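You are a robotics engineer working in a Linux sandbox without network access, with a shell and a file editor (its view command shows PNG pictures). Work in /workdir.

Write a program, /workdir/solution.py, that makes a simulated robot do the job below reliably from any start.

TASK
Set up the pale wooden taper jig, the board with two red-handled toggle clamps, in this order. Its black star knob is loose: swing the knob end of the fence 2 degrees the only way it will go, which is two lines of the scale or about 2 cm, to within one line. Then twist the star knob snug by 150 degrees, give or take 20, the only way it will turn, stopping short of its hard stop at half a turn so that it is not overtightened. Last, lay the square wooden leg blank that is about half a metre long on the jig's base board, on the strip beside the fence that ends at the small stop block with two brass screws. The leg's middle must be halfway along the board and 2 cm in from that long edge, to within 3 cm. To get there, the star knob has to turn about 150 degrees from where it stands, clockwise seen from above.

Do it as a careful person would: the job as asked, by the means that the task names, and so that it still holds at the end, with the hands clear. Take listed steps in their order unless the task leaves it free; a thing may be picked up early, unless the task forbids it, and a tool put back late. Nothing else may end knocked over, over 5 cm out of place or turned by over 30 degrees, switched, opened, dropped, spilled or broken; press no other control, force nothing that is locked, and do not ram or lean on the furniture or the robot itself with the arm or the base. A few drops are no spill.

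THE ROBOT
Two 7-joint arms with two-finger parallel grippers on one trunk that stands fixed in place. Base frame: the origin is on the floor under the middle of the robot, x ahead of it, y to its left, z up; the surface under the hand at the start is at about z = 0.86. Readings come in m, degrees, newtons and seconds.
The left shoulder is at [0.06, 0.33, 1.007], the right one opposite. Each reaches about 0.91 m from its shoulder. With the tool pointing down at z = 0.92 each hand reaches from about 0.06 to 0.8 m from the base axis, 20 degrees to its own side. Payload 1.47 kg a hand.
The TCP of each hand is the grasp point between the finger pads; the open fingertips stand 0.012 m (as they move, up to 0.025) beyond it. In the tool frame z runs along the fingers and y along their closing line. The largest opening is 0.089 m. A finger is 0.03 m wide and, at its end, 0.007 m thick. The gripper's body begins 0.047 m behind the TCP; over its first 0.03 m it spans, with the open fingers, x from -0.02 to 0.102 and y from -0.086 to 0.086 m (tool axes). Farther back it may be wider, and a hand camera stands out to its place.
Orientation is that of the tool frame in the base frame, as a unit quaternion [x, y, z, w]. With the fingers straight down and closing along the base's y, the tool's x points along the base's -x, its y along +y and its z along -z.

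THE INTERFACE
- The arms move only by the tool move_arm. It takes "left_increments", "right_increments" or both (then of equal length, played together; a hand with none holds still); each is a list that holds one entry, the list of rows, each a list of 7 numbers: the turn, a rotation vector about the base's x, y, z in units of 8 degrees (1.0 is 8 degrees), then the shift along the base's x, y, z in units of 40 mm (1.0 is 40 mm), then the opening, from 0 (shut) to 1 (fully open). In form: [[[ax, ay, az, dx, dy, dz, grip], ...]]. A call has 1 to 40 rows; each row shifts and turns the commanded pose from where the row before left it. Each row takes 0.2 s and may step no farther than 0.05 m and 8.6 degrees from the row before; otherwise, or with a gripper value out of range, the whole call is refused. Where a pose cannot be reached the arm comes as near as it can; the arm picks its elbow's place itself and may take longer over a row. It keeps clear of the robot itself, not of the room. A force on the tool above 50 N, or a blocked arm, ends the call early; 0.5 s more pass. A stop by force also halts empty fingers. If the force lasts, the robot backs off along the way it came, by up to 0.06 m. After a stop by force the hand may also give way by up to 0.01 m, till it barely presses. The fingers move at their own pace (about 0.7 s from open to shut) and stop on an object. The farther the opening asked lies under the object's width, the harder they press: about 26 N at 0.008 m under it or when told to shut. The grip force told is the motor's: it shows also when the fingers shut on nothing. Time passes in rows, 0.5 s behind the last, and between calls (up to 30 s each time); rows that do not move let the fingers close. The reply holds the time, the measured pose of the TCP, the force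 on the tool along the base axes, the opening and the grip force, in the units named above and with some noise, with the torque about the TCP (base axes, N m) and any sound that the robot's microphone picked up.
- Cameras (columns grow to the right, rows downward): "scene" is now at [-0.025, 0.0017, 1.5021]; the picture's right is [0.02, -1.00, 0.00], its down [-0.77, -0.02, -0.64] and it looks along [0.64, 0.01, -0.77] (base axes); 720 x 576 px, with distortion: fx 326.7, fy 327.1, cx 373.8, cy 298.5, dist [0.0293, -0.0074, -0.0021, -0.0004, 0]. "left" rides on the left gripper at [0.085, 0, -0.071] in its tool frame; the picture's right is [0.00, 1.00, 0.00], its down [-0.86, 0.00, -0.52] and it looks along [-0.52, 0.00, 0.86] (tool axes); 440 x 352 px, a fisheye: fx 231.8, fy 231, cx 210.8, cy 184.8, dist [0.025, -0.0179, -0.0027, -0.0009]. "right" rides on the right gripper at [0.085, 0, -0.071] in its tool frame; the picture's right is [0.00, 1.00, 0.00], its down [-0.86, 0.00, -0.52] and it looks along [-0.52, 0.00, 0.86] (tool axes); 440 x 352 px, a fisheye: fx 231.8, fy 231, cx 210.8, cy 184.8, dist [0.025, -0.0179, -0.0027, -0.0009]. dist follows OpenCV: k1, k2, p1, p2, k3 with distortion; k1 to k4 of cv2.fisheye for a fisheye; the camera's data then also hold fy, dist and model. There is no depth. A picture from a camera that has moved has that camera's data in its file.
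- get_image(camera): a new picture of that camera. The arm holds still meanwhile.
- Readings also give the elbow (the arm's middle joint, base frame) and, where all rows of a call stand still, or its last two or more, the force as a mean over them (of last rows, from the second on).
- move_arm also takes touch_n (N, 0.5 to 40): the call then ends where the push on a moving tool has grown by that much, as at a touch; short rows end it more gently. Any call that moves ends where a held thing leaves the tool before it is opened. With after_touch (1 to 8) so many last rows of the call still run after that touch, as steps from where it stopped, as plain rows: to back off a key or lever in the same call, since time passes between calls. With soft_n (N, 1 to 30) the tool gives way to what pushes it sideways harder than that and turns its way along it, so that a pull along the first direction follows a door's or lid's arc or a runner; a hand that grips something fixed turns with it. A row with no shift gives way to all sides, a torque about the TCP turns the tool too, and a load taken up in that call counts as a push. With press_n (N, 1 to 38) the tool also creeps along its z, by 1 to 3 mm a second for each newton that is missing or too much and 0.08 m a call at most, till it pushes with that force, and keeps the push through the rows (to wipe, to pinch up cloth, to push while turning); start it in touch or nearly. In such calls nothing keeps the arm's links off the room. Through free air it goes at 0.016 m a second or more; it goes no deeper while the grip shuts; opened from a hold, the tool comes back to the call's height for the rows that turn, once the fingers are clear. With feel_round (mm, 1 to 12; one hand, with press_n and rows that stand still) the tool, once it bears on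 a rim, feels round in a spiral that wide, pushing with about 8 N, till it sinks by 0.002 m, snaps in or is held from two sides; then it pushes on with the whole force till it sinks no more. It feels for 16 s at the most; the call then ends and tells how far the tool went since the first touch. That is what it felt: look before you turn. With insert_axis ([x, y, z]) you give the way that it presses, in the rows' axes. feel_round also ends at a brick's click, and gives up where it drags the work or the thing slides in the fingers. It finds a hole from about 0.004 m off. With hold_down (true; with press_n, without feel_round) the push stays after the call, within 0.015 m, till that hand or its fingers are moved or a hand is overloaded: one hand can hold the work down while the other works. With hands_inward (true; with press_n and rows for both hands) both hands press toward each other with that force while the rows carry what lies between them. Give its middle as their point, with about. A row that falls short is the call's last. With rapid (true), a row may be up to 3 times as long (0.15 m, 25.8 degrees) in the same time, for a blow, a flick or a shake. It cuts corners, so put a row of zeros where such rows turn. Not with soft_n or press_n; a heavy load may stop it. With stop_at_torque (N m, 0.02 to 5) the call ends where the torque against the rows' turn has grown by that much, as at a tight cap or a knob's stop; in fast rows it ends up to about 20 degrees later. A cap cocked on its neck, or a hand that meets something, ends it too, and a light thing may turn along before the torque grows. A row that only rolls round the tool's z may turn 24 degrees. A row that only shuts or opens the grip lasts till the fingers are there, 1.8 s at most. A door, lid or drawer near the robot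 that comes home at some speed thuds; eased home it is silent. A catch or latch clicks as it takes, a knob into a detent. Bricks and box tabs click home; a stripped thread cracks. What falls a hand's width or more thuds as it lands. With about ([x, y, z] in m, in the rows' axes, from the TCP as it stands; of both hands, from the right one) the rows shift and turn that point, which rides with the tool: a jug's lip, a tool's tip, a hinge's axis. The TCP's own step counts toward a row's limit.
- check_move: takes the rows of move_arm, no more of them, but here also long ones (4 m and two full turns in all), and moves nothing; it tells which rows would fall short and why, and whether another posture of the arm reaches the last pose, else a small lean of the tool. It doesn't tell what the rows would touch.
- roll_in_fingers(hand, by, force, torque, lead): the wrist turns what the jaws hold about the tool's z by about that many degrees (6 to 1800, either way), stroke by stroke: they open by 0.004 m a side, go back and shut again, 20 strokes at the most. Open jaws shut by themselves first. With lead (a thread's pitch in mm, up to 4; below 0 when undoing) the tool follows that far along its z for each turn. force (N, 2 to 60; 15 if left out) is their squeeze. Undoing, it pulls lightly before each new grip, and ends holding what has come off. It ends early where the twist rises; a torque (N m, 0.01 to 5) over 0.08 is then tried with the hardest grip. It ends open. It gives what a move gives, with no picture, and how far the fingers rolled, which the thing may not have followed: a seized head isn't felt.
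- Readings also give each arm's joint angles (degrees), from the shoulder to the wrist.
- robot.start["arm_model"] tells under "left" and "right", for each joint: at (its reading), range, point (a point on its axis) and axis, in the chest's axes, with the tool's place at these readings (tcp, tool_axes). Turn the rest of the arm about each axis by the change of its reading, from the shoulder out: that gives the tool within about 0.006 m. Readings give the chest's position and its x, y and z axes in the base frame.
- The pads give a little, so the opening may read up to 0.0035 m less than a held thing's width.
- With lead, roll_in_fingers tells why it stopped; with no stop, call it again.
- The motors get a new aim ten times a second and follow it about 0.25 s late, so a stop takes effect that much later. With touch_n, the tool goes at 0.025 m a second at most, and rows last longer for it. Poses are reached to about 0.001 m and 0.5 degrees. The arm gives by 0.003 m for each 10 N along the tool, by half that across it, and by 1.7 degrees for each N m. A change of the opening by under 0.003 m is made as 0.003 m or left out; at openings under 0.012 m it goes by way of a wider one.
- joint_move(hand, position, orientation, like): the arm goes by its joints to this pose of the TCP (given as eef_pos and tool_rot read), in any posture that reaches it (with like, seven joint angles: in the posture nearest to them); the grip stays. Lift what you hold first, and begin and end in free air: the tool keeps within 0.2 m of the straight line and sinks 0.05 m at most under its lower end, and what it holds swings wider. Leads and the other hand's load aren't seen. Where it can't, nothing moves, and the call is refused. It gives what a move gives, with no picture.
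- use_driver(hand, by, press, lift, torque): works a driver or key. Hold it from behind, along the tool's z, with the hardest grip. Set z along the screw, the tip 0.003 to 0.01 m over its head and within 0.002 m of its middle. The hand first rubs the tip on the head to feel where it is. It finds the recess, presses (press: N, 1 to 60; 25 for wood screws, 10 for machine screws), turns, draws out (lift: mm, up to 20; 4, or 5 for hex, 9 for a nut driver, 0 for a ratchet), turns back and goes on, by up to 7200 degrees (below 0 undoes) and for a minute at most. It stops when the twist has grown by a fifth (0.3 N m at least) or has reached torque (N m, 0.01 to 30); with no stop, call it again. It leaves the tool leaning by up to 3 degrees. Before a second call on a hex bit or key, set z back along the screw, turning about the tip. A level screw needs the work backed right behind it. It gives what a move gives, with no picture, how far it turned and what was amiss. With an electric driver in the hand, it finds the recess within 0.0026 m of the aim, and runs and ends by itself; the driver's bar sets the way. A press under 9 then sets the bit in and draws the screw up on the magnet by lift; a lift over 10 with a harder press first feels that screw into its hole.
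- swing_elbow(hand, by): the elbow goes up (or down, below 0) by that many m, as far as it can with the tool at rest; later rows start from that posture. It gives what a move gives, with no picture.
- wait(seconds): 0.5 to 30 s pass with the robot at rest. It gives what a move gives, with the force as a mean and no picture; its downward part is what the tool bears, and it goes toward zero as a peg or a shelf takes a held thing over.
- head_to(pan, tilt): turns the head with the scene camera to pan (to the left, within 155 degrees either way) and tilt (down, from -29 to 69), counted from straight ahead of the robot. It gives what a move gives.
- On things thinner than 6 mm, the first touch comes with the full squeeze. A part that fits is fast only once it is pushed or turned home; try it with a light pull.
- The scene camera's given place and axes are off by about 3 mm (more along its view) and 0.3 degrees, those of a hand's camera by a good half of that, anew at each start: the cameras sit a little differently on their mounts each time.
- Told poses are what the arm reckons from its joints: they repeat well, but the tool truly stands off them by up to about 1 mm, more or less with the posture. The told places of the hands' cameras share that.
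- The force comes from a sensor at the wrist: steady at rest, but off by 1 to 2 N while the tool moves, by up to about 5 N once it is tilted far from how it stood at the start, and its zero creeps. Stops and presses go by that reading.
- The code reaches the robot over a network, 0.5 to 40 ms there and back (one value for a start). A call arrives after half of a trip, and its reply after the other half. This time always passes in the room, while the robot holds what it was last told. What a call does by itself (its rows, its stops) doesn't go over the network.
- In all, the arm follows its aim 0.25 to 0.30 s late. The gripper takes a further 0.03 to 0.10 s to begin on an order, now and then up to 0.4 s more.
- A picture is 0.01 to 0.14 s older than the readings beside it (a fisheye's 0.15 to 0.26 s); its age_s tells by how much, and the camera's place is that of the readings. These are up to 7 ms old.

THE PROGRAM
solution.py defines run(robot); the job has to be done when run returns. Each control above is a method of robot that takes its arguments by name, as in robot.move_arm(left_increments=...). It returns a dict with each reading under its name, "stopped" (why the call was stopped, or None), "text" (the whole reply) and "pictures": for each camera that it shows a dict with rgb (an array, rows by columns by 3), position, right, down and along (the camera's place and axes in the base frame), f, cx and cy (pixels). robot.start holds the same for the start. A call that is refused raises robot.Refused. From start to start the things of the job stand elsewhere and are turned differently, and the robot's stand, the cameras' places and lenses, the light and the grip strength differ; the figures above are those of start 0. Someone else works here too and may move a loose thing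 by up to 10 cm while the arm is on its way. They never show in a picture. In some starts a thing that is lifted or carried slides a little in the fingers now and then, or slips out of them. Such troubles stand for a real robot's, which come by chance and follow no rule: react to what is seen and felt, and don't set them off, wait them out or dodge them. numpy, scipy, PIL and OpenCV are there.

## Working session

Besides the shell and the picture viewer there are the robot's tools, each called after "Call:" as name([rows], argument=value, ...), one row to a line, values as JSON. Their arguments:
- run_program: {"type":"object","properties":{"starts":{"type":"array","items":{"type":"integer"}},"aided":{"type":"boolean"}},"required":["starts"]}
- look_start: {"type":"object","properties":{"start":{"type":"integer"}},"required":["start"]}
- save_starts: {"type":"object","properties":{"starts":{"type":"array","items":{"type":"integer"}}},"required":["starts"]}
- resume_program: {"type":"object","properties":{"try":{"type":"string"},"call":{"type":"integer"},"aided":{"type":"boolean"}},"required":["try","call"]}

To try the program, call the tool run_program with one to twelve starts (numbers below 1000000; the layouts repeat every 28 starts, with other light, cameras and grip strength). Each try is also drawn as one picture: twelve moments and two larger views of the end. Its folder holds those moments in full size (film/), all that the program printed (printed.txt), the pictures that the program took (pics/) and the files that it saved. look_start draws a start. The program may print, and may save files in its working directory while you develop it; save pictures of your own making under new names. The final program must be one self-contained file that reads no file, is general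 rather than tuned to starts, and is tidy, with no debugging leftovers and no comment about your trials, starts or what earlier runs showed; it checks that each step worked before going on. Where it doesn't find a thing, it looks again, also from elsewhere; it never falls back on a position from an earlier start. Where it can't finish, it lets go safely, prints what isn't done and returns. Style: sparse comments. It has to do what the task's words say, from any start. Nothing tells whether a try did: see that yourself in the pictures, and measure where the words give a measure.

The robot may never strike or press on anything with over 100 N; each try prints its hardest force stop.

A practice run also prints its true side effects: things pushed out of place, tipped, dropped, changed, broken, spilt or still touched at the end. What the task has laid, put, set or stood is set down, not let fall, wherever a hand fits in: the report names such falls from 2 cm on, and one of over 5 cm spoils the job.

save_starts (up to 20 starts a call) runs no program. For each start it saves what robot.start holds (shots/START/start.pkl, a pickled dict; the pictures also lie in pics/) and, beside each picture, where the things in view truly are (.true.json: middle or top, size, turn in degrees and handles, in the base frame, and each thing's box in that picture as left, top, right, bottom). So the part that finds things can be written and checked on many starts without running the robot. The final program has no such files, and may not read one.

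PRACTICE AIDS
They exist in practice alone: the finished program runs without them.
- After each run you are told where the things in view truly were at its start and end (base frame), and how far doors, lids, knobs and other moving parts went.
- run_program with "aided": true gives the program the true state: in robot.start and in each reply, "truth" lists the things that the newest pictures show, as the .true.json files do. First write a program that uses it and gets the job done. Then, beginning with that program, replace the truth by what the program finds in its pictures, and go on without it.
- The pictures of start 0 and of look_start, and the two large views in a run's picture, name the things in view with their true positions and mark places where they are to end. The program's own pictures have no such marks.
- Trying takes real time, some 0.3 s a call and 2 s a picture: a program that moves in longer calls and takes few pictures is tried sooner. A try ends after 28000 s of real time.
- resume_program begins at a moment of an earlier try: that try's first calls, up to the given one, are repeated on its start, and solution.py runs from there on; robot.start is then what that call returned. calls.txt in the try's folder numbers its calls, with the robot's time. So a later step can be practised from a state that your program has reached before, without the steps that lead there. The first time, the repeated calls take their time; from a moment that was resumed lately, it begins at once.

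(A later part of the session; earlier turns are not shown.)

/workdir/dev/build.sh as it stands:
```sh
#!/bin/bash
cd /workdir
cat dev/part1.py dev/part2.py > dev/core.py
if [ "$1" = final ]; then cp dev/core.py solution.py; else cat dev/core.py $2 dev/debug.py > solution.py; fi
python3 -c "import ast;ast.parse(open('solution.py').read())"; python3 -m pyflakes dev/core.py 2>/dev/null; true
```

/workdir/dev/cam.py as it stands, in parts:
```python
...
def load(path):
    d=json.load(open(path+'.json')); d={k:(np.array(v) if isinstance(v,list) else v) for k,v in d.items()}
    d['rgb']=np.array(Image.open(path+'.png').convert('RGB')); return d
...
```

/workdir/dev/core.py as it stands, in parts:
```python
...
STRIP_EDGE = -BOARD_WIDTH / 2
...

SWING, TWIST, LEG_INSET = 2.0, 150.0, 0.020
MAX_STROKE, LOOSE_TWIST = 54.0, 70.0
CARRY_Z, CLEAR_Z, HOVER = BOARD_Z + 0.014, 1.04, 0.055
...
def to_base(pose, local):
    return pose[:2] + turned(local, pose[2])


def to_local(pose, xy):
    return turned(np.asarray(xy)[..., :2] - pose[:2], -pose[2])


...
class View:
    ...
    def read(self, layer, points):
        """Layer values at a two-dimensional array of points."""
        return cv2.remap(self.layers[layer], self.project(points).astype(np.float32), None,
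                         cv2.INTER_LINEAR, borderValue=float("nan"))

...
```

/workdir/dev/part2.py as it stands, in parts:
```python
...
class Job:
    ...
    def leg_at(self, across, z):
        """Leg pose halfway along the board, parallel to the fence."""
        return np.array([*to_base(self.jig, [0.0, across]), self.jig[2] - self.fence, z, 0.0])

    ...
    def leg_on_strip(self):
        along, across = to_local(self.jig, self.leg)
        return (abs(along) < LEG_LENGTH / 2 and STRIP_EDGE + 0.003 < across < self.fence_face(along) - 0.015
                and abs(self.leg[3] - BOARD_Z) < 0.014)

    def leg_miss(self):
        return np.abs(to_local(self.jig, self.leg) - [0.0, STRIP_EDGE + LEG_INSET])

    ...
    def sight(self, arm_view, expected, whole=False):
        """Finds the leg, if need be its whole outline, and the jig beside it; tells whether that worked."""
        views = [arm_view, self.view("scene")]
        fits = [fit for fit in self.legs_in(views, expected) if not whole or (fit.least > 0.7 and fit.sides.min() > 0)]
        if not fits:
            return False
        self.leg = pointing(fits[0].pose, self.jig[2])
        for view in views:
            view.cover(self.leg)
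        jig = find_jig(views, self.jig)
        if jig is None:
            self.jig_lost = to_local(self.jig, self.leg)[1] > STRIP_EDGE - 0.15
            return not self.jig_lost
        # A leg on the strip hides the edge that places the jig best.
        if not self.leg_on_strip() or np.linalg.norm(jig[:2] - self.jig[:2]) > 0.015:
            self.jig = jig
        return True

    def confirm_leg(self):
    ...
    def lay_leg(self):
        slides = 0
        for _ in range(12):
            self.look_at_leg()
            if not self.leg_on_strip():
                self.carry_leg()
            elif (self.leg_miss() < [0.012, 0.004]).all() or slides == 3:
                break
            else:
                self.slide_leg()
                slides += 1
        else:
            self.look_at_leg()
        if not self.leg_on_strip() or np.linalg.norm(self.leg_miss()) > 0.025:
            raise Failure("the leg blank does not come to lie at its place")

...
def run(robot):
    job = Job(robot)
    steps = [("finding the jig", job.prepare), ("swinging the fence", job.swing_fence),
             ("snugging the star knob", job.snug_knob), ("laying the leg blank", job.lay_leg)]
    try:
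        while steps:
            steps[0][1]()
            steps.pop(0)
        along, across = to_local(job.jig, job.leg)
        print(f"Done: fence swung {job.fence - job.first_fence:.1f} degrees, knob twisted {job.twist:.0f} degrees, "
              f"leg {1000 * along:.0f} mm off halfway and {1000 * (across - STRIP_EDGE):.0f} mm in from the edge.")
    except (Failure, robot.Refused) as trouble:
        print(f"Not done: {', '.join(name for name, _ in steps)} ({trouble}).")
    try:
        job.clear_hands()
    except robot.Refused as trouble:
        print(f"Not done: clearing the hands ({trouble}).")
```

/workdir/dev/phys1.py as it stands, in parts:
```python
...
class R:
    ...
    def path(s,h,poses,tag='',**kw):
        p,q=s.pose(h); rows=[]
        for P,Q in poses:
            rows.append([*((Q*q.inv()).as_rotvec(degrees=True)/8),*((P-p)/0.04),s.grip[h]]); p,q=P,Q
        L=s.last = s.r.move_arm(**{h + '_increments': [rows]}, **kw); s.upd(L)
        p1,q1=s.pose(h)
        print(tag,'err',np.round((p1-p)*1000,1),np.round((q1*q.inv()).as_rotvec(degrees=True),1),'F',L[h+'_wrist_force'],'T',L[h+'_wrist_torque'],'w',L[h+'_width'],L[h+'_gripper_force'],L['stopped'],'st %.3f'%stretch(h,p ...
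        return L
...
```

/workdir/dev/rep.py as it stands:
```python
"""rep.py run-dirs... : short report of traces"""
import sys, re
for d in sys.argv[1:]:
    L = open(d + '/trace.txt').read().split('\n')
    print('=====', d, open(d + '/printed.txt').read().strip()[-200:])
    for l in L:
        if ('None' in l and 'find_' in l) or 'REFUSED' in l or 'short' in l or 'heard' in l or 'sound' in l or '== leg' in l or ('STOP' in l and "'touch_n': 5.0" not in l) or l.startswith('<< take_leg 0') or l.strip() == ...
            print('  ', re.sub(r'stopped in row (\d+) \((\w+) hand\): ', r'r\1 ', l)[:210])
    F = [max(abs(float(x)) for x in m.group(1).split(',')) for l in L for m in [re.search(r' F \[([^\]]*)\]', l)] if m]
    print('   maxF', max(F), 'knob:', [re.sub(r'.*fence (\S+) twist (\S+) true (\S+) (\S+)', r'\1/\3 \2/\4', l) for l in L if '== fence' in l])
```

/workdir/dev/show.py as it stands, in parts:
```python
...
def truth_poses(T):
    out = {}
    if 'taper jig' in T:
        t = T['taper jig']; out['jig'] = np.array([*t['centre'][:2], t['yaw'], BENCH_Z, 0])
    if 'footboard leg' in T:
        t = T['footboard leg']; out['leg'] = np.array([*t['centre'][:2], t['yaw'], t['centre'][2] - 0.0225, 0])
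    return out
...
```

View /workdir/runs/013_start470/film.png

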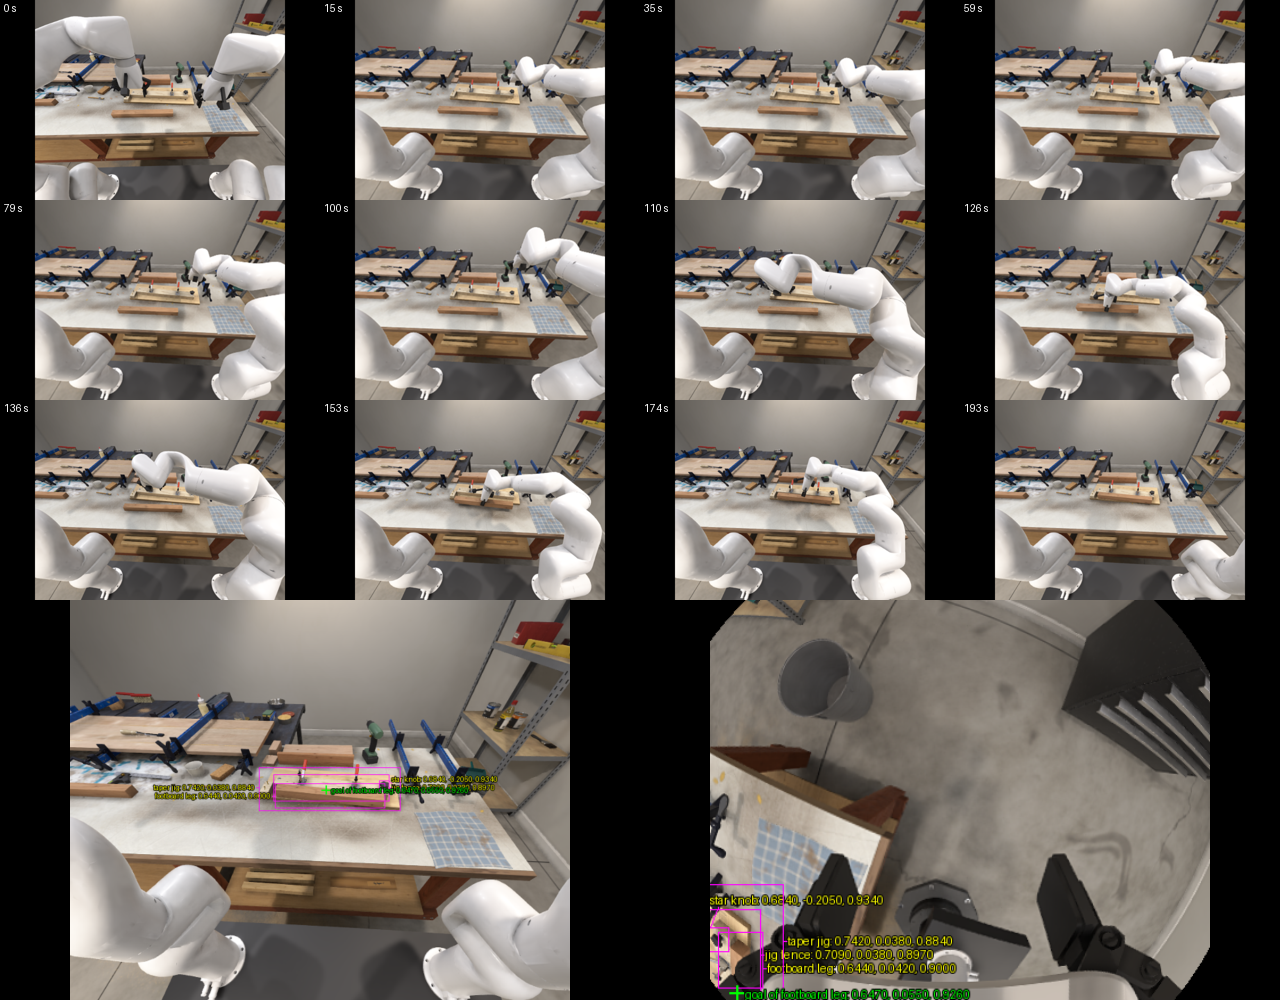

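```bash
cd /workdir && python3 - <<'E'
p1 = open('dev/part1.py').read()
p1 = p1.replace('''SWING, TWIST, LEG_INSET = 2.0, 150.0, 0.020
''', '''SWING, TWIST, LEG_PLACE = 2.0, 150.0, np.array([-0.005, STRIP_EDGE + 0.020])
''')
open('dev/part1.py', 'w').write(p1)
p2 = open('dev/part2.py').read()
p2 = p2.replace('to_base(self.jig, [0.0, across]), self.jig[2] - self.fence, z, 0.0]', 'to_base(self.jig, [LEG_PLACE[0], across]), self.jig[2] - self.fence, z, 0.0]')
p2 = p2.replace('- [0.0, STRIP_EDGE + LEG_INSET])', '- LEG_PLACE)')
p2 = p2.replace('STRIP_EDGE + LEG_INSET', 'LEG_PLACE[1]')
p2 = p2.replace('''        # A leg on the strip hides the edge that places the jig best.
        if not self.leg_on_strip() or np.linalg.norm(jig[:2] - self.jig[:2]) > 0.015:
            self.jig = jig
        return True
''', '''        along, across = to_local(self.jig, jig)
        if not self.leg_on_strip() or np.hypot(along, across) > 0.02:
            self.jig = jig
        elif whole:
            # A leg on the strip hides the board's near edge, but not its ends.
            self.jig = np.array([*to_base(self.jig, [along, 0.0]), *self.jig[2:]])
        return True
''')
p2 = p2.replace('self.leg_miss() < [0.012, 0.004]', 'self.leg_miss() < [0.007, 0.004]')
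p2 = p2.replace('''    except (Failure, robot.Refused) as trouble:
        print(f"Not done: {''', '''    except Exception as trouble:
        print(f"Not done: {''')
open('dev/part2.py', 'w').write(p2)
E
grep -n 'LEG_INSET\|LEG_PLACE' dev/part*.py; dev/build.sh
cat > dev/res.py <<'E'
"""true results from the truth in the last picture of aided debug runs"""
import sys, pickle
sys.path.insert(0, '/workdir/dev')
from core import *
from show import truth_poses
for d in sys.argv[1:]:
    t = pickle.load(open(d + '/pics.pkl', 'rb'))[-1][4]; T = truth_poses(t)
    print(d, np.round(1000 * to_local(T['jig'], T['leg']) + [0, 117], 1), open(d + '/printed.txt').read().strip()[-70:])
E
python3 dev/res.py runs/013*
```

```text
dev/part1.py:22:SWING, TWIST, LEG_PLACE = 2.0, 150.0, np.array([-0.005, STRIP_EDGE + 0.020])
dev/part2.py:315:        return np.array([*to_base(self.jig, [LEG_PLACE[0], across]), self.jig[2] - self.fence, z, 0.0])
dev/part2.py:326:        return np.abs(to_local(self.jig, self.leg) - LEG_PLACE)
dev/part2.py:335:                    for leg in (self.leg, self.leg_at(LEG_PLACE[1], BOARD_Z)):
dev/part2.py:513:            arm, goal = self.load.arm, self.leg_at(LEG_PLACE[1], self.leg[3])
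runs/013_start119 [ 7.7 21.7] twisted 150 degrees, leg -1 mm off halfway and 21 mm in from the edge.
runs/013_start294 [-0. 18.] twisted 150 degrees, leg -3 mm off halfway and 20 mm in from the edge.
runs/013_start324 [ 1.8 17.8]  twisted 151 degrees, leg 3 mm off halfway and 19 mm in from the edge.
runs/013_start354 [-0.4 22.6] twisted 150 degrees, leg -1 mm off halfway and 23 mm in from the edge.
runs/013_start383 [ 2. 18.] twisted 150 degrees, leg -1 mm off halfway and 21 mm in from the edge.
runs/013_start412 [-0. 20.] twisted 150 degrees, leg -0 mm off halfway and 20 mm in from the edge.
runs/013_start441 [ 7.3 19.2] twisted 150 degrees, leg -6 mm off halfway and 20 mm in from the edge.
runs/013_start470 [ 2.8 19. ]  twisted 150 degrees, leg 1 mm off halfway and 19 mm in from the edge.
runs/013_start499 [-3. 22.]  twisted 150 degrees, leg 0 mm off halfway and 20 mm in from the edge.
runs/013_start530 [ 9. 23.]  twisted 150 degrees, leg 0 mm off halfway and 23 mm in from the edge.
runs/013_start60 [-10.  26.]  twisted 150 degrees, leg 0 mm off halfway and 22 mm in from the edge.
```

Call:
run_program(starts=[60,530,1001,1002,1003,1004,1005,1006,1007,1008,1009,1010], aided=true)

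```text
start 60: the program ran to its end; ended at 165 s after 106 calls; force stops 0; side effects: none; picture: runs/015_start60/film.png
truly, at the start (base frame, m): jig fence middle [0.678, 0.044, 0.897], turned to 0.0 degrees (shut 0.0, open 5.0); star knob middle [0.677, -0.201, 0.934], turned to 0.0 degrees (shut 180.0, open 0.0); footboard leg middle [0.52, 0.126, 0.882], turned -90.0 degrees; taper jig middle [0.701, 0.047, 0.884], turned -90.0 degrees; right toggle arm middle [0.655, -0.073, 0.965], turned to 87.2 degrees (shut -1.0, open 92.0); left toggle arm middle [0.657, 0.177, 0.965], turned to 87.2 degrees (shut -1.0, open 92.0); right toggle clamp middle [0.728, -0.073, 0.953], turned to 62.0 degrees (shut -3.0, open 62.0); left toggle clamp middle [0.73, 0.177, 0.953], turned to 62.0 degrees (shut -3.0, open 62.0); inner rail clamp crank middle [0.673, -0.402, 0.937], turned to -900.0 degrees (shut 1800.0, open -2925.0)
truly, at the end (base frame, m): jig fence middle [0.672, 0.044, 0.897], turned to 1.6 degrees (shut 0.0, open 5.0); star knob middle [0.665, -0.201, 0.934], turned to 150.6 degrees (shut 180.0, open 0.0); footboard leg middle [0.61, 0.054, 0.9], turned -91.0 degrees; taper jig middle [0.702, 0.046, 0.884], turned -90.0 degrees
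truly, parts that move: jig fence turns from 0 (shut) to 5 (open) degrees: 0 at the start, 0 to 1.9 on the way, 1.6 at the end; star knob turns from 180 (shut) to 0 (open) degrees: 0 at the start, 0 to 150.6 on the way, 150.6 at the end; right toggle arm turns from -1 (shut) to 92 (open) degrees: 87.2 at the start, 87.2 to 87.2 on the way, 87.2 at the end; left toggle arm turns from -1 (shut) to 92 (open) degrees: 87.2 at the start, 87.2 to 87.2 on the way, 87.2 at the end; right toggle clamp turns from -3 (shut) to 62 (open) degrees: 62 at the start, 62 to 62 on the way, 62 at the end; left toggle clamp turns from -3 (shut) to 62 (open) degrees: 62 at the start, 62 to 62 on the way, 62 at the end; inner rail clamp crank turns from 1800 (shut) to -2925 (open) degrees: -900 at the start, -900 to -900 on the way, -900 at the end; inner rail clamp jaw slides from 16 (shut) to -26 (open) mm: -8 at the start, -8 to -8 on the way, -8 at the end
Done: fence swung 1.7 degrees, knob twisted 150 degrees, leg -5 mm off halfway and 21 mm in from the edge.

start 530: the program ran to its end; ended at 170 s after 107 calls; force stops 0; side effects: none; picture: runs/015_start530/film.png
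truly, at the start (base frame, m): jig fence middle [0.76, 0.077, 0.897], turned to 0.0 degrees (shut 0.0, open 5.0); star knob middle [0.76, -0.168, 0.934], turned to -0.0 degrees (shut 180.0, open 0.0); footboard leg middle [0.451, 0.152, 0.882], turned -90.0 degrees; taper jig middle [0.783, 0.08, 0.884], turned -90.0 degrees; left toggle arm middle [0.738, 0.21, 0.965], turned to 87.2 degrees (shut -1.0, open 92.0)
truly, at the end (base frame, m): jig fence middle [0.751, 0.077, 0.897], turned to 2.0 degrees (shut 0.0, open 5.0); star knob middle [0.742, -0.167, 0.934], turned to 149.7 degrees (shut 180.0, open 0.0); footboard leg middle [0.686, 0.085, 0.9], turned -92.0 degrees; taper jig middle [0.783, 0.08, 0.884], turned -90.0 degrees
truly, parts that move: jig fence turns from 0 (shut) to 5 (open) degrees: 0 at the start, 0 to 2.2 on the way, 2 at the end; star knob turns from 180 (shut) to 0 (open) degrees: -0 at the start, -0 to 149.7 on the way, 149.7 at the end; left toggle arm turns from -1 (shut) to 92 (open) degrees: 87.2 at the start, 87.2 to 87.2 on the way, 87.2 at the end; inner rail clamp crank turns from 1800 (shut) to -2925 (open) degrees: -900 at the start, -900 to -900 on the way, -900 at the end; right toggle arm turns from -1 (shut) to 92 (open) degrees: 87.2 at the start, 87.2 to 87.2 on the way, 87.2 at the end; right toggle clamp turns from -3 (shut) to 62 (open) degrees: 62 at the start, 62 to 62 on the way, 62 at the end; inner rail clamp jaw slides from 16 (shut) to -26 (open) mm: -8 at the start, -8 to -8 on the way, -8 at the end; chuck turns from 0 (shut) to 360 (open) degrees: -0 at the start, -0 to -0 on the way, -0 at the end
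Done: fence swung 1.9 degrees, knob twisted 150 degrees, leg -4 mm off halfway and 21 mm in from the edge.

start 1001: the program ran to its end; ended at 167 s after 110 calls; force stops 0; side effects: none; picture: runs/015_start1001/film.png
truly, at the start (base frame, m): jig fence middle [0.761, 0.05, 0.897], turned to 0.0 degrees (shut 0.0, open 5.0); star knob middle [0.736, -0.193, 0.934], turned to 0.0 degrees (shut 180.0, open 0.0); footboard leg middle [0.434, 0.14, 0.882], turned -90.0 degrees; taper jig middle [0.784, 0.051, 0.884], turned -96.0 degrees; left toggle arm middle [0.752, 0.185, 0.965], turned to 87.2 degrees (shut -1.0, open 92.0)
truly, at the end (base frame, m): jig fence middle [0.752, 0.051, 0.897], turned to 2.1 degrees (shut 0.0, open 5.0); star knob middle [0.718, -0.191, 0.934], turned to 149.9 degrees (shut 180.0, open 0.0); footboard leg middle [0.688, 0.064, 0.9], turned -98.0 degrees; taper jig middle [0.784, 0.051, 0.884], turned -96.0 degrees
truly, parts that move: jig fence turns from 0 (shut) to 5 (open) degrees: 0 at the start, 0 to 2.2 on the way, 2.1 at the end; star knob turns from 180 (shut) to 0 (open) degrees: 0 at the start, 0 to 149.9 on the way, 149.9 at the end; left toggle arm turns from -1 (shut) to 92 (open) degrees: 87.2 at the start, 87.2 to 87.2 on the way, 87.2 at the end; inner rail clamp crank turns from 1800 (shut) to -2925 (open) degrees: -900 at the start, -900 to -900 on the way, -900 at the end; right toggle arm turns from -1 (shut) to 92 (open) degrees: 87.2 at the start, 87.2 to 87.2 on the way, 87.2 at the end; right toggle clamp turns from -3 (shut) to 62 (open) degrees: 62 at the start, 62 to 62 on the way, 62 at the end; inner rail clamp jaw slides from 16 (shut) to -26 (open) mm: -8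 at the start, -8 to -8 on the way, -8 at the end; left toggle clamp turns from -3 (shut) to 62 (open) degrees: 62 at the start, 62 to 62 on the way, 62 at the end
Done: fence swung 2.1 degrees, knob twisted 150 degrees, leg -5 mm off halfway and 22 mm in from the edge.

start 1002: the program ran to its end; ended at 194 s after 124 calls; force stops 0; side effects: none; picture: runs/015_start1002/film.png
truly, at the start (base frame, m): jig fence middle [0.719, 0.037, 0.897], turned to 0.0 degrees (shut 0.0, open 5.0); star knob middle [0.702, -0.207, 0.934], turned to 0.0 degrees (shut 180.0, open 0.0); footboard leg middle [0.5, 0.166, 0.882], turned -90.0 degrees; taper jig middle [0.742, 0.038, 0.884], turned -94.0 degrees; left toggle arm middle [0.706, 0.171, 0.965], turned to 87.2 degrees (shut -1.0, open 92.0); cotton rag middle [0.472, -0.472, 0.861], its own corners [[0.328, -0.345, 0.861], [0.343, -0.604, 0.862], [0.606, -0.593, 0.861], [0.591, -0.334, 0.862]], 100% lying open; right toggle arm middle [0.689, -0.078, 0.965], turned to 87.2 degrees (shut -1.0, open 92.0); inner rail clamp crank middle [0.673, -0.352, 0.937], turned to -900.0 degrees (shut 1800.0, open -2925.0)
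truly, at the end (base frame, m): jig fence middle [0.71, 0.037, 0.897], turned to 2.1 degrees (shut 0.0, open 5.0); star knob middle [0.685, -0.206, 0.934], turned to 149.8 degrees (shut 180.0, open 0.0); footboard leg middle [0.646, 0.049, 0.9], turned -96.0 degrees; taper jig middle [0.742, 0.038, 0.884], turned -94.0 degrees
truly, parts that move: jig fence turns from 0 (shut) to 5 (open) degrees: 0 at the start, 0 to 2.1 on the way, 2.1 at the end; star knob turns from 180 (shut) to 0 (open) degrees: 0 at the start, 0 to 149.8 on the way, 149.8 at the end; left toggle arm turns from -1 (shut) to 92 (open) degrees: 87.2 at the start, 87.2 to 87.2 on the way, 87.2 at the end; right toggle arm turns from -1 (shut) to 92 (open) degrees: 87.2 at the start, 87.2 to 87.2 on the way, 87.2 at the end; inner rail clamp crank turns from 1800 (shut) to -2925 (open) degrees: -900 at the start, -900 to -900 on the way, -900 at the end; right toggle clamp turns from -3 (shut) to 62 (open) degrees: 62 at the start, 62 to 62 on the way, 62 at the end; inner rail clamp jaw slides from 16 (shut) to -26 (open) mm: -8 at the start, -8 to -8 on the way, -8 at the end; outer rail clamp crank turns from 1800 (shut) to -2925 (open) degrees: -900 at the start, -900 to -900 on the way, -900 at the end
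Done: fence swung 2.1 degrees, knob twisted 150 degrees, leg -5 mm off halfway and 22 mm in from the edge.

start 1003: the program ran to its end; ended at 168 s after 107 calls; force stops 0; side effects: none; picture: runs/015_start1003/film.png
truly, at the start (base frame, m): jig fence middle [0.723, 0.095, 0.897], turned to 0.0 degrees (shut 0.0, open 5.0); star knob middle [0.738, -0.149, 0.934], turned to 0.0 degrees (shut 180.0, open 0.0); footboard leg middle [0.498, 0.186, 0.882], turned -90.0 degrees; taper jig middle [0.746, 0.099, 0.884], turned -87.0 degrees; cotton rag middle [0.472, -0.472, 0.861], its own corners [[0.328, -0.345, 0.861], [0.343, -0.604, 0.862], [0.606, -0.593, 0.861], [0.591, -0.334, 0.862]], 100% lying open; inner rail clamp crank middle [0.673, -0.352, 0.937], turned to -900.0 degrees (shut 1800.0, open -2925.0); right toggle arm middle [0.708, -0.023, 0.965], turned to 87.2 degrees (shut -1.0, open 92.0); glue brush middle [0.715, 0.646, 0.866], turned -98.0 degrees; wood chip middle [0.71, 0.505, 0.861], turned 50.0 degrees
truly, at the end (base frame, m): jig fence middle [0.714, 0.095, 0.897], turned to 2.0 degrees (shut 0.0, open 5.0); star knob middle [0.72, -0.15, 0.934], turned to 149.1 degrees (shut 180.0, open 0.0); footboard leg middle [0.648, 0.101, 0.9], turned -89.0 degrees; taper jig middle [0.746, 0.099, 0.884], turned -87.0 degrees
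truly, parts that move: jig fence turns from 0 (shut) to 5 (open) degrees: 0 at the start, 0 to 2.5 on the way, 2 at the end; star knob turns from 180 (shut) to 0 (open) degrees: 0 at the start, 0 to 149.1 on the way, 149.1 at the end; inner rail clamp crank turns from 1800 (shut) to -2925 (open) degrees: -900 at the start, -900 to -900 on the way, -900 at the end; right toggle arm turns from -1 (shut) to 92 (open) degrees: 87.2 at the start, 87.2 to 87.2 on the way, 87.2 at the end; inner rail clamp jaw slides from 16 (shut) to -26 (open) mm: -8 at the start, -8 to -8 on the way, -8 at the end; right toggle clamp turns from -3 (shut) to 62 (open) degrees: 62 at the start, 62 to 62 on the way, 62 at the end; trigger slides from 0 (shut) to 8 (open) mm: -0 at the start, -0 to -0 on the way, -0 at the end; chuck turns from 0 (shut) to 360 (open) degrees: -0 at the start, -0 to -0 on the way, -0 at the end
Done: fence swung 1.9 degrees, knob twisted 149 degrees, leg -4 mm off halfway and 19 mm in from the edge.

start 1004: the program ran to its end; ended at 168 s after 105 calls; force stops 0; side effects: none; picture: runs/015_start1004/film.png
truly, at the start (base frame, m): jig fence middle [0.56, 0.077, 0.897], turned to 0.0 degrees (shut 0.0, open 5.0); star knob middle [0.56, -0.168, 0.934], turned to -0.0 degrees (shut 180.0, open 0.0); footboard leg middle [0.363, 0.189, 0.882], turned -90.0 degrees; taper jig middle [0.583, 0.08, 0.884], turned -90.0 degrees; left toggle arm middle [0.538, 0.21, 0.965], turned to 87.2 degrees (shut -1.0, open 92.0); right toggle arm middle [0.538, -0.04, 0.965], turned to 87.2 degrees (shut -1.0, open 92.0); left toggle clamp middle [0.611, 0.21, 0.953], turned to 62.0 degrees (shut -3.0, open 62.0); right toggle clamp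 middle [0.611, -0.04, 0.953], turned to 62.0 degrees (shut -3.0, open 62.0); inner rail clamp crank middle [0.523, -0.352, 0.937], turned to -900.0 degrees (shut 1800.0, open -2925.0); inner rail clamp jaw middle [0.625, -0.35, 0.923], slid to -0.008 (shut 0.016, open -0.026)
truly, at the end (base frame, m): jig fence middle [0.551, 0.077, 0.897], turned to 2.0 degrees (shut 0.0, open 5.0); star knob middle [0.543, -0.168, 0.934], turned to 149.9 degrees (shut 180.0, open 0.0); footboard leg middle [0.483, 0.087, 0.9], turned -92.0 degrees; taper jig middle [0.583, 0.079, 0.884], turned -90.0 degrees; outer rail clamp crank middle [0.523, -0.566, 0.943], turned to -900.0 degrees (shut 1800.0, open -2925.0)
truly, parts that move: jig fence turns from 0 (shut) to 5 (open) degrees: 0 at the start, 0 to 2 on the way, 2 at the end; star knob turns from 180 (shut) to 0 (open) degrees: -0 at the start, -0 to 149.9 on the way, 149.9 at the end; left toggle arm turns from -1 (shut) to 92 (open) degrees: 87.2 at the start, 87.2 to 87.2 on the way, 87.2 at the end; right toggle arm turns from -1 (shut) to 92 (open) degrees: 87.2 at the start, 87.2 to 87.2 on the way, 87.2 at the end; left toggle clamp turns from -3 (shut) to 62 (open) degrees: 62 at the start, 62 to 62 on the way, 62 at the end; right toggle clamp turns from -3 (shut) to 62 (open) degrees: 62 at the start, 62 to 62 on the way, 62 at the end; inner rail clamp crank turns from 1800 (shut) to -2925 (open) degrees: -900 at the start, -900 to -900 on the way, -900 at the end; inner rail clamp jaw slides from 16 (shut) to -26 (open) mm: -8 at the start, -8 to -8 on the way, -8 at the end
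Done: fence swung 2.0 degrees, knob twisted 150 degrees, leg -6 mm off halfway and 20 mm in from the edge.

start 1005: the program ran to its end; ended at 190 s after 119 calls; force stops 0; side effects: none; picture: runs/015_start1005/film.png
truly, at the start (base frame, m): jig fence middle [0.76, 0.127, 0.897], turned to 0.0 degrees (shut 0.0, open 5.0); star knob middle [0.76, -0.118, 0.934], turned to -0.0 degrees (shut 180.0, open 0.0); footboard leg middle [0.605, 0.313, 0.882], turned -90.0 degrees; taper jig middle [0.783, 0.13, 0.884], turned -90.0 degrees; left toggle arm middle [0.738, 0.26, 0.965], turned to 87.2 degrees (shut -1.0, open 92.0)
truly, at the end (base frame, m): jig fence middle [0.75, 0.127, 0.897], turned to 2.1 degrees (shut 0.0, open 5.0); star knob middle [0.741, -0.117, 0.934], turned to 149.4 degrees (shut 180.0, open 0.0); footboard leg middle [0.686, 0.137, 0.9], turned -92.0 degrees; taper jig middle [0.783, 0.13, 0.884], turned -90.0 degrees
truly, parts that move: jig fence turns from 0 (shut) to 5 (open) degrees: 0 at the start, 0 to 2.5 on the way, 2.1 at the end; star knob turns from 180 (shut) to 0 (open) degrees: -0 at the start, -0 to 149.4 on the way, 149.4 at the end; left toggle arm turns from -1 (shut) to 92 (open) degrees: 87.2 at the start, 87.2 to 87.2 on the way, 87.2 at the end; inner rail clamp crank turns from 1800 (shut) to -2925 (open) degrees: -900 at the start, -900 to -900 on the way, -900 at the end; right toggle arm turns from -1 (shut) to 92 (open) degrees: 87.2 at the start, 87.2 to 87.2 on the way, 87.2 at the end; right toggle clamp turns from -3 (shut) to 62 (open) degrees: 62 at the start, 62 to 62 on the way, 62 at the end; inner rail clamp jaw slides from 16 (shut) to -26 (open) mm: -8 at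 the start, -8 to -8 on the way, -8 at the end; chuck turns from 0 (shut) to 360 (open) degrees: -0 at the start, -0 to -0 on the way, -0 at the end
Done: fence swung 2.0 degrees, knob twisted 150 degrees, leg -3 mm off halfway and 19 mm in from the edge.

start 1006: the program ran to its end; ended at 147 s after 93 calls; force stops 0; side effects: none; picture: runs/015_start1006/film.png
truly, at the start (base frame, m): jig fence middle [0.76, 0.077, 0.897], turned to 0.0 degrees (shut 0.0, open 5.0); star knob middle [0.76, -0.168, 0.934], turned to -0.0 degrees (shut 180.0, open 0.0); footboard leg middle [0.451, 0.152, 0.882], turned -90.0 degrees; taper jig middle [0.783, 0.08, 0.884], turned -90.0 degrees; glue brush middle [0.765, 0.646, 0.866], turned -98.0 degrees; wood chip middle [0.76, 0.505, 0.861], turned 50.0 degrees; upper right bar clamp crank middle [0.842, 0.837, 0.961], turned to -0.7 degrees (shut 1800.0, open -2925.0); right bar clamp crank middle [0.842, 0.486, 0.944], turned to -0.6 degrees (shut 1800.0, open -2925.0)
truly, at the end (base frame, m): jig fence middle [0.752, 0.077, 0.897], turned to 2.0 degrees (shut 0.0, open 5.0); star knob middle [0.744, -0.167, 0.934], turned to 150.0 degrees (shut 180.0, open 0.0); footboard leg middle [0.68, 0.084, 0.9], turned -91.0 degrees; taper jig middle [0.784, 0.08, 0.884], turned -90.0 degrees
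truly, parts that move: jig fence turns from 0 (shut) to 5 (open) degrees: 0 at the start, 0 to 2 on the way, 2 at the end; star knob turns from 180 (shut) to 0 (open) degrees: -0 at the start, -0 to 150 on the way, 150 at the end; upper right bar clamp crank turns from 1800 (shut) to -2925 (open) degrees: -0.7 at the start, -0.7 to -0.7 on the way, -0.7 at the end; right bar clamp crank turns from 1800 (shut) to -2925 (open) degrees: -0.6 at the start, -0.6 to -0.6 on the way, -0.6 at the end; inner rail clamp crank turns from 1800 (shut) to -2925 (open) degrees: -900 at the start, -900 to -900 on the way, -900 at the end; right toggle arm turns from -1 (shut) to 92 (open) degrees: 87.2 at the start, 87.2 to 87.2 on the way, 87.2 at the end; right toggle clamp turns from -3 (shut) to 62 (open) degrees: 62 at the start, 62 to 62 on the way, 62 at the end; inner rail clamp jaw slides from 16 (shut) to -26 (open) mm: -8 at the start, -8 to -8 on the way, -8 at the end
Done: fence swung 1.9 degrees, knob twisted 150 degrees, leg -6 mm off halfway and 17 mm in from the edge.

start 1007: the program ran to its end; ended at 221 s after 143 calls; force stops 0; side effects: none; picture: runs/015_start1007/film.png
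truly, at the start (base frame, m): jig fence middle [0.649, 0.128, 0.897], turned to 0.0 degrees (shut 0.0, open 5.0); star knob middle [0.732, -0.102, 0.934], turned to 0.0 degrees (shut 180.0, open 0.0); footboard leg middle [0.395, 0.247, 0.882], turned -90.0 degrees; taper jig middle [0.67, 0.139, 0.884], turned -70.0 degrees; left toggle arm middle [0.583, 0.246, 0.965], turned to 87.2 degrees (shut -1.0, open 92.0); left toggle clamp middle [0.652, 0.27, 0.953], turned to 62.0 degrees (shut -3.0, open 62.0); right toggle arm middle [0.668, 0.01, 0.965], turned to 87.2 degrees (shut -1.0, open 92.0); inner rail clamp crank middle [0.673, -0.302, 0.937], turned to -900.0 degrees (shut 1800.0, open -2925.0); cotton rag middle [0.472, -0.422, 0.861], its own corners [[0.328, -0.295, 0.861], [0.343, -0.554, 0.862], [0.606, -0.543, 0.861], [0.591, -0.284, 0.862]], 100% lying open
truly, at the end (base frame, m): jig fence middle [0.64, 0.125, 0.897], turned to 2.3 degrees (shut 0.0, open 5.0); star knob middle [0.714, -0.108, 0.934], turned to 150.0 degrees (shut 180.0, open 0.0); footboard leg middle [0.577, 0.108, 0.9], turned -72.0 degrees; taper jig middle [0.67, 0.139, 0.884], turned -70.0 degrees
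truly, parts that move: jig fence turns from 0 (shut) to 5 (open) degrees: 0 at the start, 0 to 2.3 on the way, 2.3 at the end; star knob turns from 180 (shut) to 0 (open) degrees: 0 at the start, 0 to 150 on the way, 150 at the end; left toggle arm turns from -1 (shut) to 92 (open) degrees: 87.2 at the start, 87.2 to 87.2 on the way, 87.2 at the end; left toggle clamp turns from -3 (shut) to 62 (open) degrees: 62 at the start, 62 to 62 on the way, 62 at the end; right toggle arm turns from -1 (shut) to 92 (open) degrees: 87.2 at the start, 87.2 to 87.2 on the way, 87.2 at the end; inner rail clamp crank turns from 1800 (shut) to -2925 (open) degrees: -900 at the start, -900 to -900 on the way, -900 at the end; right toggle clamp turns from -3 (shut) to 62 (open) degrees: 62 at the start, 62 to 62 on the way, 62 at the end; inner rail clamp jaw slides from 16 (shut) to -26 (open) mm: -8 at the start, -8 to -8 on the way, -8 at the end
Done: fence swung 2.0 degrees, knob twisted 150 degrees, leg -5 mm off halfway and 22 mm in from the edge.

start 1008: the program ran to its end; ended at 170 s after 107 calls; force stops 0; side effects: none; picture: runs/015_start1008/film.png
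truly, at the start (base frame, m): jig fence middle [0.56, -0.023, 0.897], turned to 0.0 degrees (shut 0.0, open 5.0); star knob middle [0.56, -0.268, 0.934], turned to -0.0 degrees (shut 180.0, open 0.0); footboard leg middle [0.413, 0.122, 0.882], turned -90.0 degrees; taper jig middle [0.583, -0.02, 0.884], turned -90.0 degrees; left toggle arm middle [0.538, 0.11, 0.965], turned to 87.2 degrees (shut -1.0, open 92.0); right toggle arm middle [0.538, -0.14, 0.965], turned to 87.2 degrees (shut -1.0, open 92.0); left toggle clamp middle [0.611, 0.11, 0.953], turned to 62.0 degrees (shut -3.0, open 62.0); right toggle clamp middle [0.611, -0.14, 0.953], turned to 62.0 degrees (shut -3.0, open 62.0); inner rail clamp crank middle [0.523, -0.452, 0.937], turned to -900.0 degrees (shut 1800.0, open -2925.0); inner rail clamp jaw middle [0.625, -0.45, 0.923], slid to -0.008 (shut 0.016, open -0.026)
truly, at the end (base frame, m): jig fence middle [0.552, -0.024, 0.897], turned to 2.0 degrees (shut 0.0, open 5.0); star knob middle [0.544, -0.268, 0.934], turned to 149.7 degrees (shut 180.0, open 0.0); footboard leg middle [0.489, -0.015, 0.9], turned -92.0 degrees; taper jig middle [0.584, -0.021, 0.884], turned -90.0 degrees; outer rail clamp crank middle [0.523, -0.666, 0.943], turned to -900.0 degrees (shut 1800.0, open -2925.0); cotton rag middle [0.321, -0.571, 0.861], its own corners [[0.178, -0.445, 0.861], [0.193, -0.704, 0.862], [0.456, -0.693, 0.861], [0.441, -0.434, 0.862]], 100% lying open
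truly, parts that move: jig fence turns from 0 (shut) to 5 (open) degrees: 0 at the start, 0 to 2.2 on the way, 2 at the end; star knob turns from 180 (shut) to 0 (open) degrees: -0 at the start, -0 to 149.7 on the way, 149.7 at the end; left toggle arm turns from -1 (shut) to 92 (open) degrees: 87.2 at the start, 87.2 to 87.2 on the way, 87.2 at the end; right toggle arm turns from -1 (shut) to 92 (open) degrees: 87.2 at the start, 87.2 to 87.2 on the way, 87.2 at the end; left toggle clamp turns from -3 (shut) to 62 (open) degrees: 62 at the start, 62 to 62 on the way, 62 at the end; right toggle clamp turns from -3 (shut) to 62 (open) degrees: 62 at the start, 62 to 62 on the way, 62 at the end; inner rail clamp crank turns from 1800 (shut) to -2925 (open) degrees: -900 at the start, -900 to -900 on the way, -900 at the end; inner rail clamp jaw slides from 16 (shut) to -26 (open) mm: -8 at the start, -8 to -8 on the way, -8 at the end
Done: fence swung 1.9 degrees, knob twisted 150 degrees, leg -7 mm off halfway and 22 mm in from the edge.

start 1009: the program ran to its end; ended at 170 s after 107 calls; force stops 0; side effects: none; picture: runs/015_start1009/film.png
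truly, at the start (base frame, m): jig fence middle [0.76, 0.077, 0.897], turned to 0.0 degrees (shut 0.0, open 5.0); star knob middle [0.76, -0.168, 0.934], turned to -0.0 degrees (shut 180.0, open 0.0); footboard leg middle [0.506, 0.27, 0.882], turned -90.0 degrees; taper jig middle [0.783, 0.08, 0.884], turned -90.0 degrees; right toggle arm middle [0.738, -0.04, 0.965], turned to 87.2 degrees (shut -1.0, open 92.0)
truly, at the end (base frame, m): jig fence middle [0.752, 0.077, 0.897], turned to 2.0 degrees (shut 0.0, open 5.0); star knob middle [0.744, -0.168, 0.934], turned to 150.2 degrees (shut 180.0, open 0.0); footboard leg middle [0.687, 0.087, 0.9], turned -92.0 degrees; taper jig middle [0.783, 0.08, 0.884], turned -90.0 degrees
truly, parts that move: jig fence turns from 0 (shut) to 5 (open) degrees: 0 at the start, 0 to 2.1 on the way, 2 at the end; star knob turns from 180 (shut) to 0 (open) degrees: -0 at the start, -0 to 150.2 on the way, 150.2 at the end; right toggle arm turns from -1 (shut) to 92 (open) degrees: 87.2 at the start, 87.2 to 87.2 on the way, 87.2 at the end; inner rail clamp crank turns from 1800 (shut) to -2925 (open) degrees: -900 at the start, -900 to -900 on the way, -900 at the end; right toggle clamp turns from -3 (shut) to 62 (open) degrees: 62 at the start, 62 to 62 on the way, 62 at the end; inner rail clamp jaw slides from 16 (shut) to -26 (open) mm: -8 at the start, -8 to -8 on the way, -8 at the end; left toggle arm turns from -1 (shut) to 92 (open) degrees: 87.2 at the start, 87.2 to 87.2 on the way, 87.2 at the end; chuck turns from 0 (shut) to 360 (open) degrees: -0 at the start, -0 to -0 on the way, -0 at the end
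Done: fence swung 1.9 degrees, knob twisted 150 degrees, leg -4 mm off halfway and 22 mm in from the edge.

start 1010: the program ran to its end; ended at 187 s after 121 calls; force stops 0; side effects: none; picture: runs/015_start1010/film.png
truly, at the start (base frame, m): jig fence middle [0.76, 0.127, 0.897], turned to 0.0 degrees (shut 0.0, open 5.0); star knob middle [0.76, -0.118, 0.934], turned to -0.0 degrees (shut 180.0, open 0.0); footboard leg middle [0.552, 0.326, 0.882], turned -90.0 degrees; taper jig middle [0.783, 0.13, 0.884], turned -90.0 degrees; cotton rag middle [0.522, -0.422, 0.861], its own corners [[0.378, -0.295, 0.861], [0.393, -0.555, 0.862], [0.656, -0.543, 0.861], [0.641, -0.284, 0.862]], 100% lying open; left toggle arm middle [0.738, 0.26, 0.965], turned to 87.2 degrees (shut -1.0, open 92.0)
truly, at the end (base frame, m): jig fence middle [0.751, 0.127, 0.897], turned to 2.3 degrees (shut 0.0, open 5.0); star knob middle [0.741, -0.117, 0.934], turned to 150.1 degrees (shut 180.0, open 0.0); footboard leg middle [0.686, 0.135, 0.9], turned -92.0 degrees; taper jig middle [0.784, 0.13, 0.884], turned -90.0 degrees
truly, parts that move: jig fence turns from 0 (shut) to 5 (open) degrees: 0 at the start, 0 to 2.3 on the way, 2.3 at the end; star knob turns from 180 (shut) to 0 (open) degrees: -0 at the start, -0 to 150.1 on the way, 150.1 at the end; left toggle arm turns from -1 (shut) to 92 (open) degrees: 87.2 at the start, 87.2 to 87.2 on the way, 87.2 at the end; inner rail clamp crank turns from 1800 (shut) to -2925 (open) degrees: -900 at the start, -900 to -900 on the way, -900 at the end; right toggle arm turns from -1 (shut) to 92 (open) degrees: 87.2 at the start, 87.2 to 87.2 on the way, 87.2 at the end; right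 toggle clamp turns from -3 (shut) to 62 (open) degrees: 62 at the start, 62 to 62 on the way, 62 at the end; inner rail clamp jaw slides from 16 (shut) to -26 (open) mm: -8 at the start, -8 to -8 on the way, -8 at the end; chuck turns from 0 (shut) to 360 (open) degrees: -0 at the start, -0 to -0 on the way, -0 at the end
Done: fence swung 2.3 degrees, knob twisted 150 degrees, leg -5 mm off halfway and 19 mm in from the edge.
```

```bash
cd /workdir && python3 dev/rep.py runs/015* | grep -v maxF; python3 dev/res.py runs/015*
```

```text
===== runs/015_start1001 Done: fence swung 2.1 degrees, knob twisted 150 degrees, leg -5 mm off halfway and 22 mm in from the edge.
   >> search_jig
      == leg local [-54.9, -241.5] z 0.8589 yaw 5.6 grip ['left', 0, 15]
      == leg local [-7.0, 12.3] z 0.88 yaw -2.2 grip ['left', 0, 15]
      == leg local [-4.9, 21.5] z 0.8794 yaw -1.9 grip ['left', 0, 15]
===== runs/015_start1002 Done: fence swung 2.1 degrees, knob twisted 150 degrees, leg -5 mm off halfway and 22 mm in from the edge.
   >> search_jig
      == leg local [-108.4, -137.1] z 0.8648 yaw 3.9 grip ['right', 180, 15]
      == load False [1.9, -0.0, 32.6] 0.0351
   << line_up 0.0
      == load False [1.9, -0.0, 32.6] 0.0351
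      == leg local [-111.4, -136.5] z 0.8633 yaw 3.5 grip ['right', 180, 15]
      == leg local [-8.2, 12.6] z 0.8823 yaw -2.4 grip ['right', 180, 15]
      == leg local [-5.4, 21.5] z 0.8821 yaw -2.3 grip ['right', 180, 15]
===== runs/015_start1003 Done: fence swung 1.9 degrees, knob twisted 149 degrees, leg -4 mm off halfway and 19 mm in from the edge.
   >> search_jig
      == leg local [-103.0, -124.5] z 0.8568 yaw -3.3 grip ['left', 0, 15]
      == leg local [-2.6, 11.4] z 0.8765 yaw -2.1 grip ['left', 0, 15]
      == leg local [-4.1, 18.8] z 0.8764 yaw -2.2 grip ['left', 0, 15]
===== runs/015_start1004 Done: fence swung 2.0 degrees, knob twisted 150 degrees, leg -6 mm off halfway and 20 mm in from the edge.
   >> search_jig
      == leg local [-109.7, -102.6] z 0.8563 yaw -0.1 grip ['right', 180, 15]
      == leg local [0.1, 14.2] z 0.8758 yaw -2.1 grip ['right', 180, 15]
      == leg local [-5.6, 19.8] z 0.8765 yaw -1.6 grip ['right', 180, 15]
===== runs/015_start1005 Done: fence swung 2.0 degrees, knob twisted 150 degrees, leg -3 mm off halfway and 19 mm in from the edge.
   >> search_jig
      == leg local [-186.2, -59.3] z 0.8541 yaw 0.0 grip ['left', 0, 15]
      == leg local [-7.1, 8.4] z 0.8753 yaw -2.6 grip ['left', 0, 15]
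      == leg local [3.5, 18.1] z 0.8746 yaw -2.3 grip ['left', 0, 15]
      == leg local [-3.3, 18.6] z 0.875 yaw -2.6 grip ['left', 0, 15]
===== runs/015_start1006 Done: fence swung 1.9 degrees, knob twisted 150 degrees, leg -6 mm off halfway and 17 mm in from the edge.
   >> search_jig
      == leg local [-73.9, -217.7] z 0.8609 yaw -0.2 grip ['left', 0, 15]
      == leg local [-6.1, 16.8] z 0.8811 yaw -1.5 grip ['left', 0, 15]
===== runs/015_start1007 Done: fence swung 2.0 degrees, knob twisted 150 degrees, leg -5 mm off halfway and 22 mm in from the edge.
   >> search_jig
      == leg local [-193.5, -106.3] z 0.8609 yaw -19.7 grip ['left', 0, 15]
      == load False [-2.1, 0.0, 33.2] 0.0345
   << line_up 0.0
      == load False [-2.1, 0.0, 33.2] 0.0345
      == leg local [-194.7, -106.3] z 0.8612 yaw -19.6 grip ['left', 0, 15]
      == load False [-2.0, 0.0, 33.0] 0.0347
   << line_up 0.0
      == load False [-2.0, 0.0, 33.0] 0.0347
      == leg local [-194.8, -107.0] z 0.8615 yaw -19.5 grip ['left', 0, 15]
      == leg local [-2.7, 14.1] z 0.882 yaw -2.1 grip ['left', 0, 15]
      == leg local [-4.6, 21.6] z 0.8813 yaw -2.2 grip ['left', 0, 15]
===== runs/015_start1008 Done: fence swung 1.9 degrees, knob twisted 150 degrees, leg -7 mm off halfway and 22 mm in from the edge.
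   >> search_jig
      == leg local [-143.7, -50.8] z 0.8609 yaw -0.1 grip ['right', 180, 15]
      == leg local [-4.5, 11.7] z 0.8818 yaw -2.0 grip ['right', 180, 15]
      == leg local [-7.1, 22.1] z 0.881 yaw -2.3 grip ['right', 180, 15]
===== runs/015_start1009 Done: fence swung 1.9 degrees, knob twisted 150 degrees, leg -4 mm off halfway and 22 mm in from the edge.
   >> search_jig
      == leg local [-189.7, -160.0] z 0.8575 yaw 0.1 grip ['left', 0, 15]
      == leg local [-1.0, 13.6] z 0.8775 yaw -2.3 grip ['left', 0, 15]
      == leg local [-4.3, 22.2] z 0.8769 yaw -2.0 grip ['left', 0, 15]
===== runs/015_start1010 Done: fence swung 2.3 degrees, knob twisted 150 degrees, leg -5 mm off halfway and 19 mm in from the edge.
   >> search_jig
      == leg local [-196.6, -114.7] z 0.8596 yaw -0.2 grip ['left', 0, 15]
   80 move_arm l t 124.2 [0.5979, 0.1825, 0.9327] F [-0.5, 0.1, 0.1] w 0.0 [26, 17, -18, 103, 23, 60, -94]  STOP r11 the held thing left the tool; the commanded pose is now the measured one 
      == load False [-0.3, -1.5, 34.0] 0.0337
   << line_up 0.0
      == leg local [-59.3, -49.9] z 0.8605 yaw -0.5 grip ['left', 0, 15]
      == leg local [-4.2, 8.7] z 0.8806 yaw -2.4 grip ['left', 0, 15]
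      == leg local [-4.6, 18.7] z 0.8796 yaw -2.3 grip ['left', 0, 15]
===== runs/015_start530 Done: fence swung 1.9 degrees, knob twisted 150 degrees, leg -4 mm off halfway and 21 mm in from the edge.
   >> search_jig
   68 joint_move REFUSED it found no way there; nothing moved
      == leg local [-70.2, -215.4] z 0.8582 yaw 0.0 grip ['left', 0, 15]
      == leg local [-3.3, 13.2] z 0.8777 yaw -1.8 grip ['left', 0, 15]
      == leg local [-4.1, 20.9] z 0.8787 yaw -2.1 grip ['left', 0, 15]
===== runs/015_start60 Done: fence swung 1.7 degrees, knob twisted 150 degrees, leg -5 mm off halfway and 21 mm in from the edge.
   >> search_jig
      == leg local [-81.2, -67.3] z 0.8646 yaw 0.0 grip ['right', 180, 15]
      == leg local [-6.5, 11.6] z 0.8843 yaw -1.8 grip ['right', 180, 15]
      == leg local [-4.8, 21.4] z 0.8827 yaw -1.6 grip ['right', 180, 15]
runs/015_start1001 [-2.9 20.2] twisted 150 degrees, leg -5 mm off halfway and 22 mm in from the edge.
runs/015_start1002 [-4.3 20.5] twisted 150 degrees, leg -5 mm off halfway and 22 mm in from the edge.
runs/015_start1003 [-7.1 19.2] twisted 149 degrees, leg -4 mm off halfway and 19 mm in from the edge.
runs/015_start1004 [-8. 17.] twisted 150 degrees, leg -6 mm off halfway and 20 mm in from the edge.
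runs/015_start1005 [-7. 20.] twisted 150 degrees, leg -3 mm off halfway and 19 mm in from the edge.
runs/015_start1006 [-4. 13.] twisted 150 degrees, leg -6 mm off halfway and 17 mm in from the edge.
runs/015_start1007 [-2.7 19. ] twisted 150 degrees, leg -5 mm off halfway and 22 mm in from the edge.
runs/015_start1008 [-6. 22.] twisted 150 degrees, leg -7 mm off halfway and 22 mm in from the edge.
runs/015_start1009 [-7. 21.] twisted 150 degrees, leg -4 mm off halfway and 22 mm in from the edge.
runs/015_start1010 [-5. 19.] twisted 150 degrees, leg -5 mm off halfway and 19 mm in from the edge.
runs/015_start530 [-5. 20.] twisted 150 degrees, leg -4 mm off halfway and 21 mm in from the edge.
runs/015_start60 [-8. 25.] twisted 150 degrees, leg -5 mm off halfway and 21 mm in from the edge.
```

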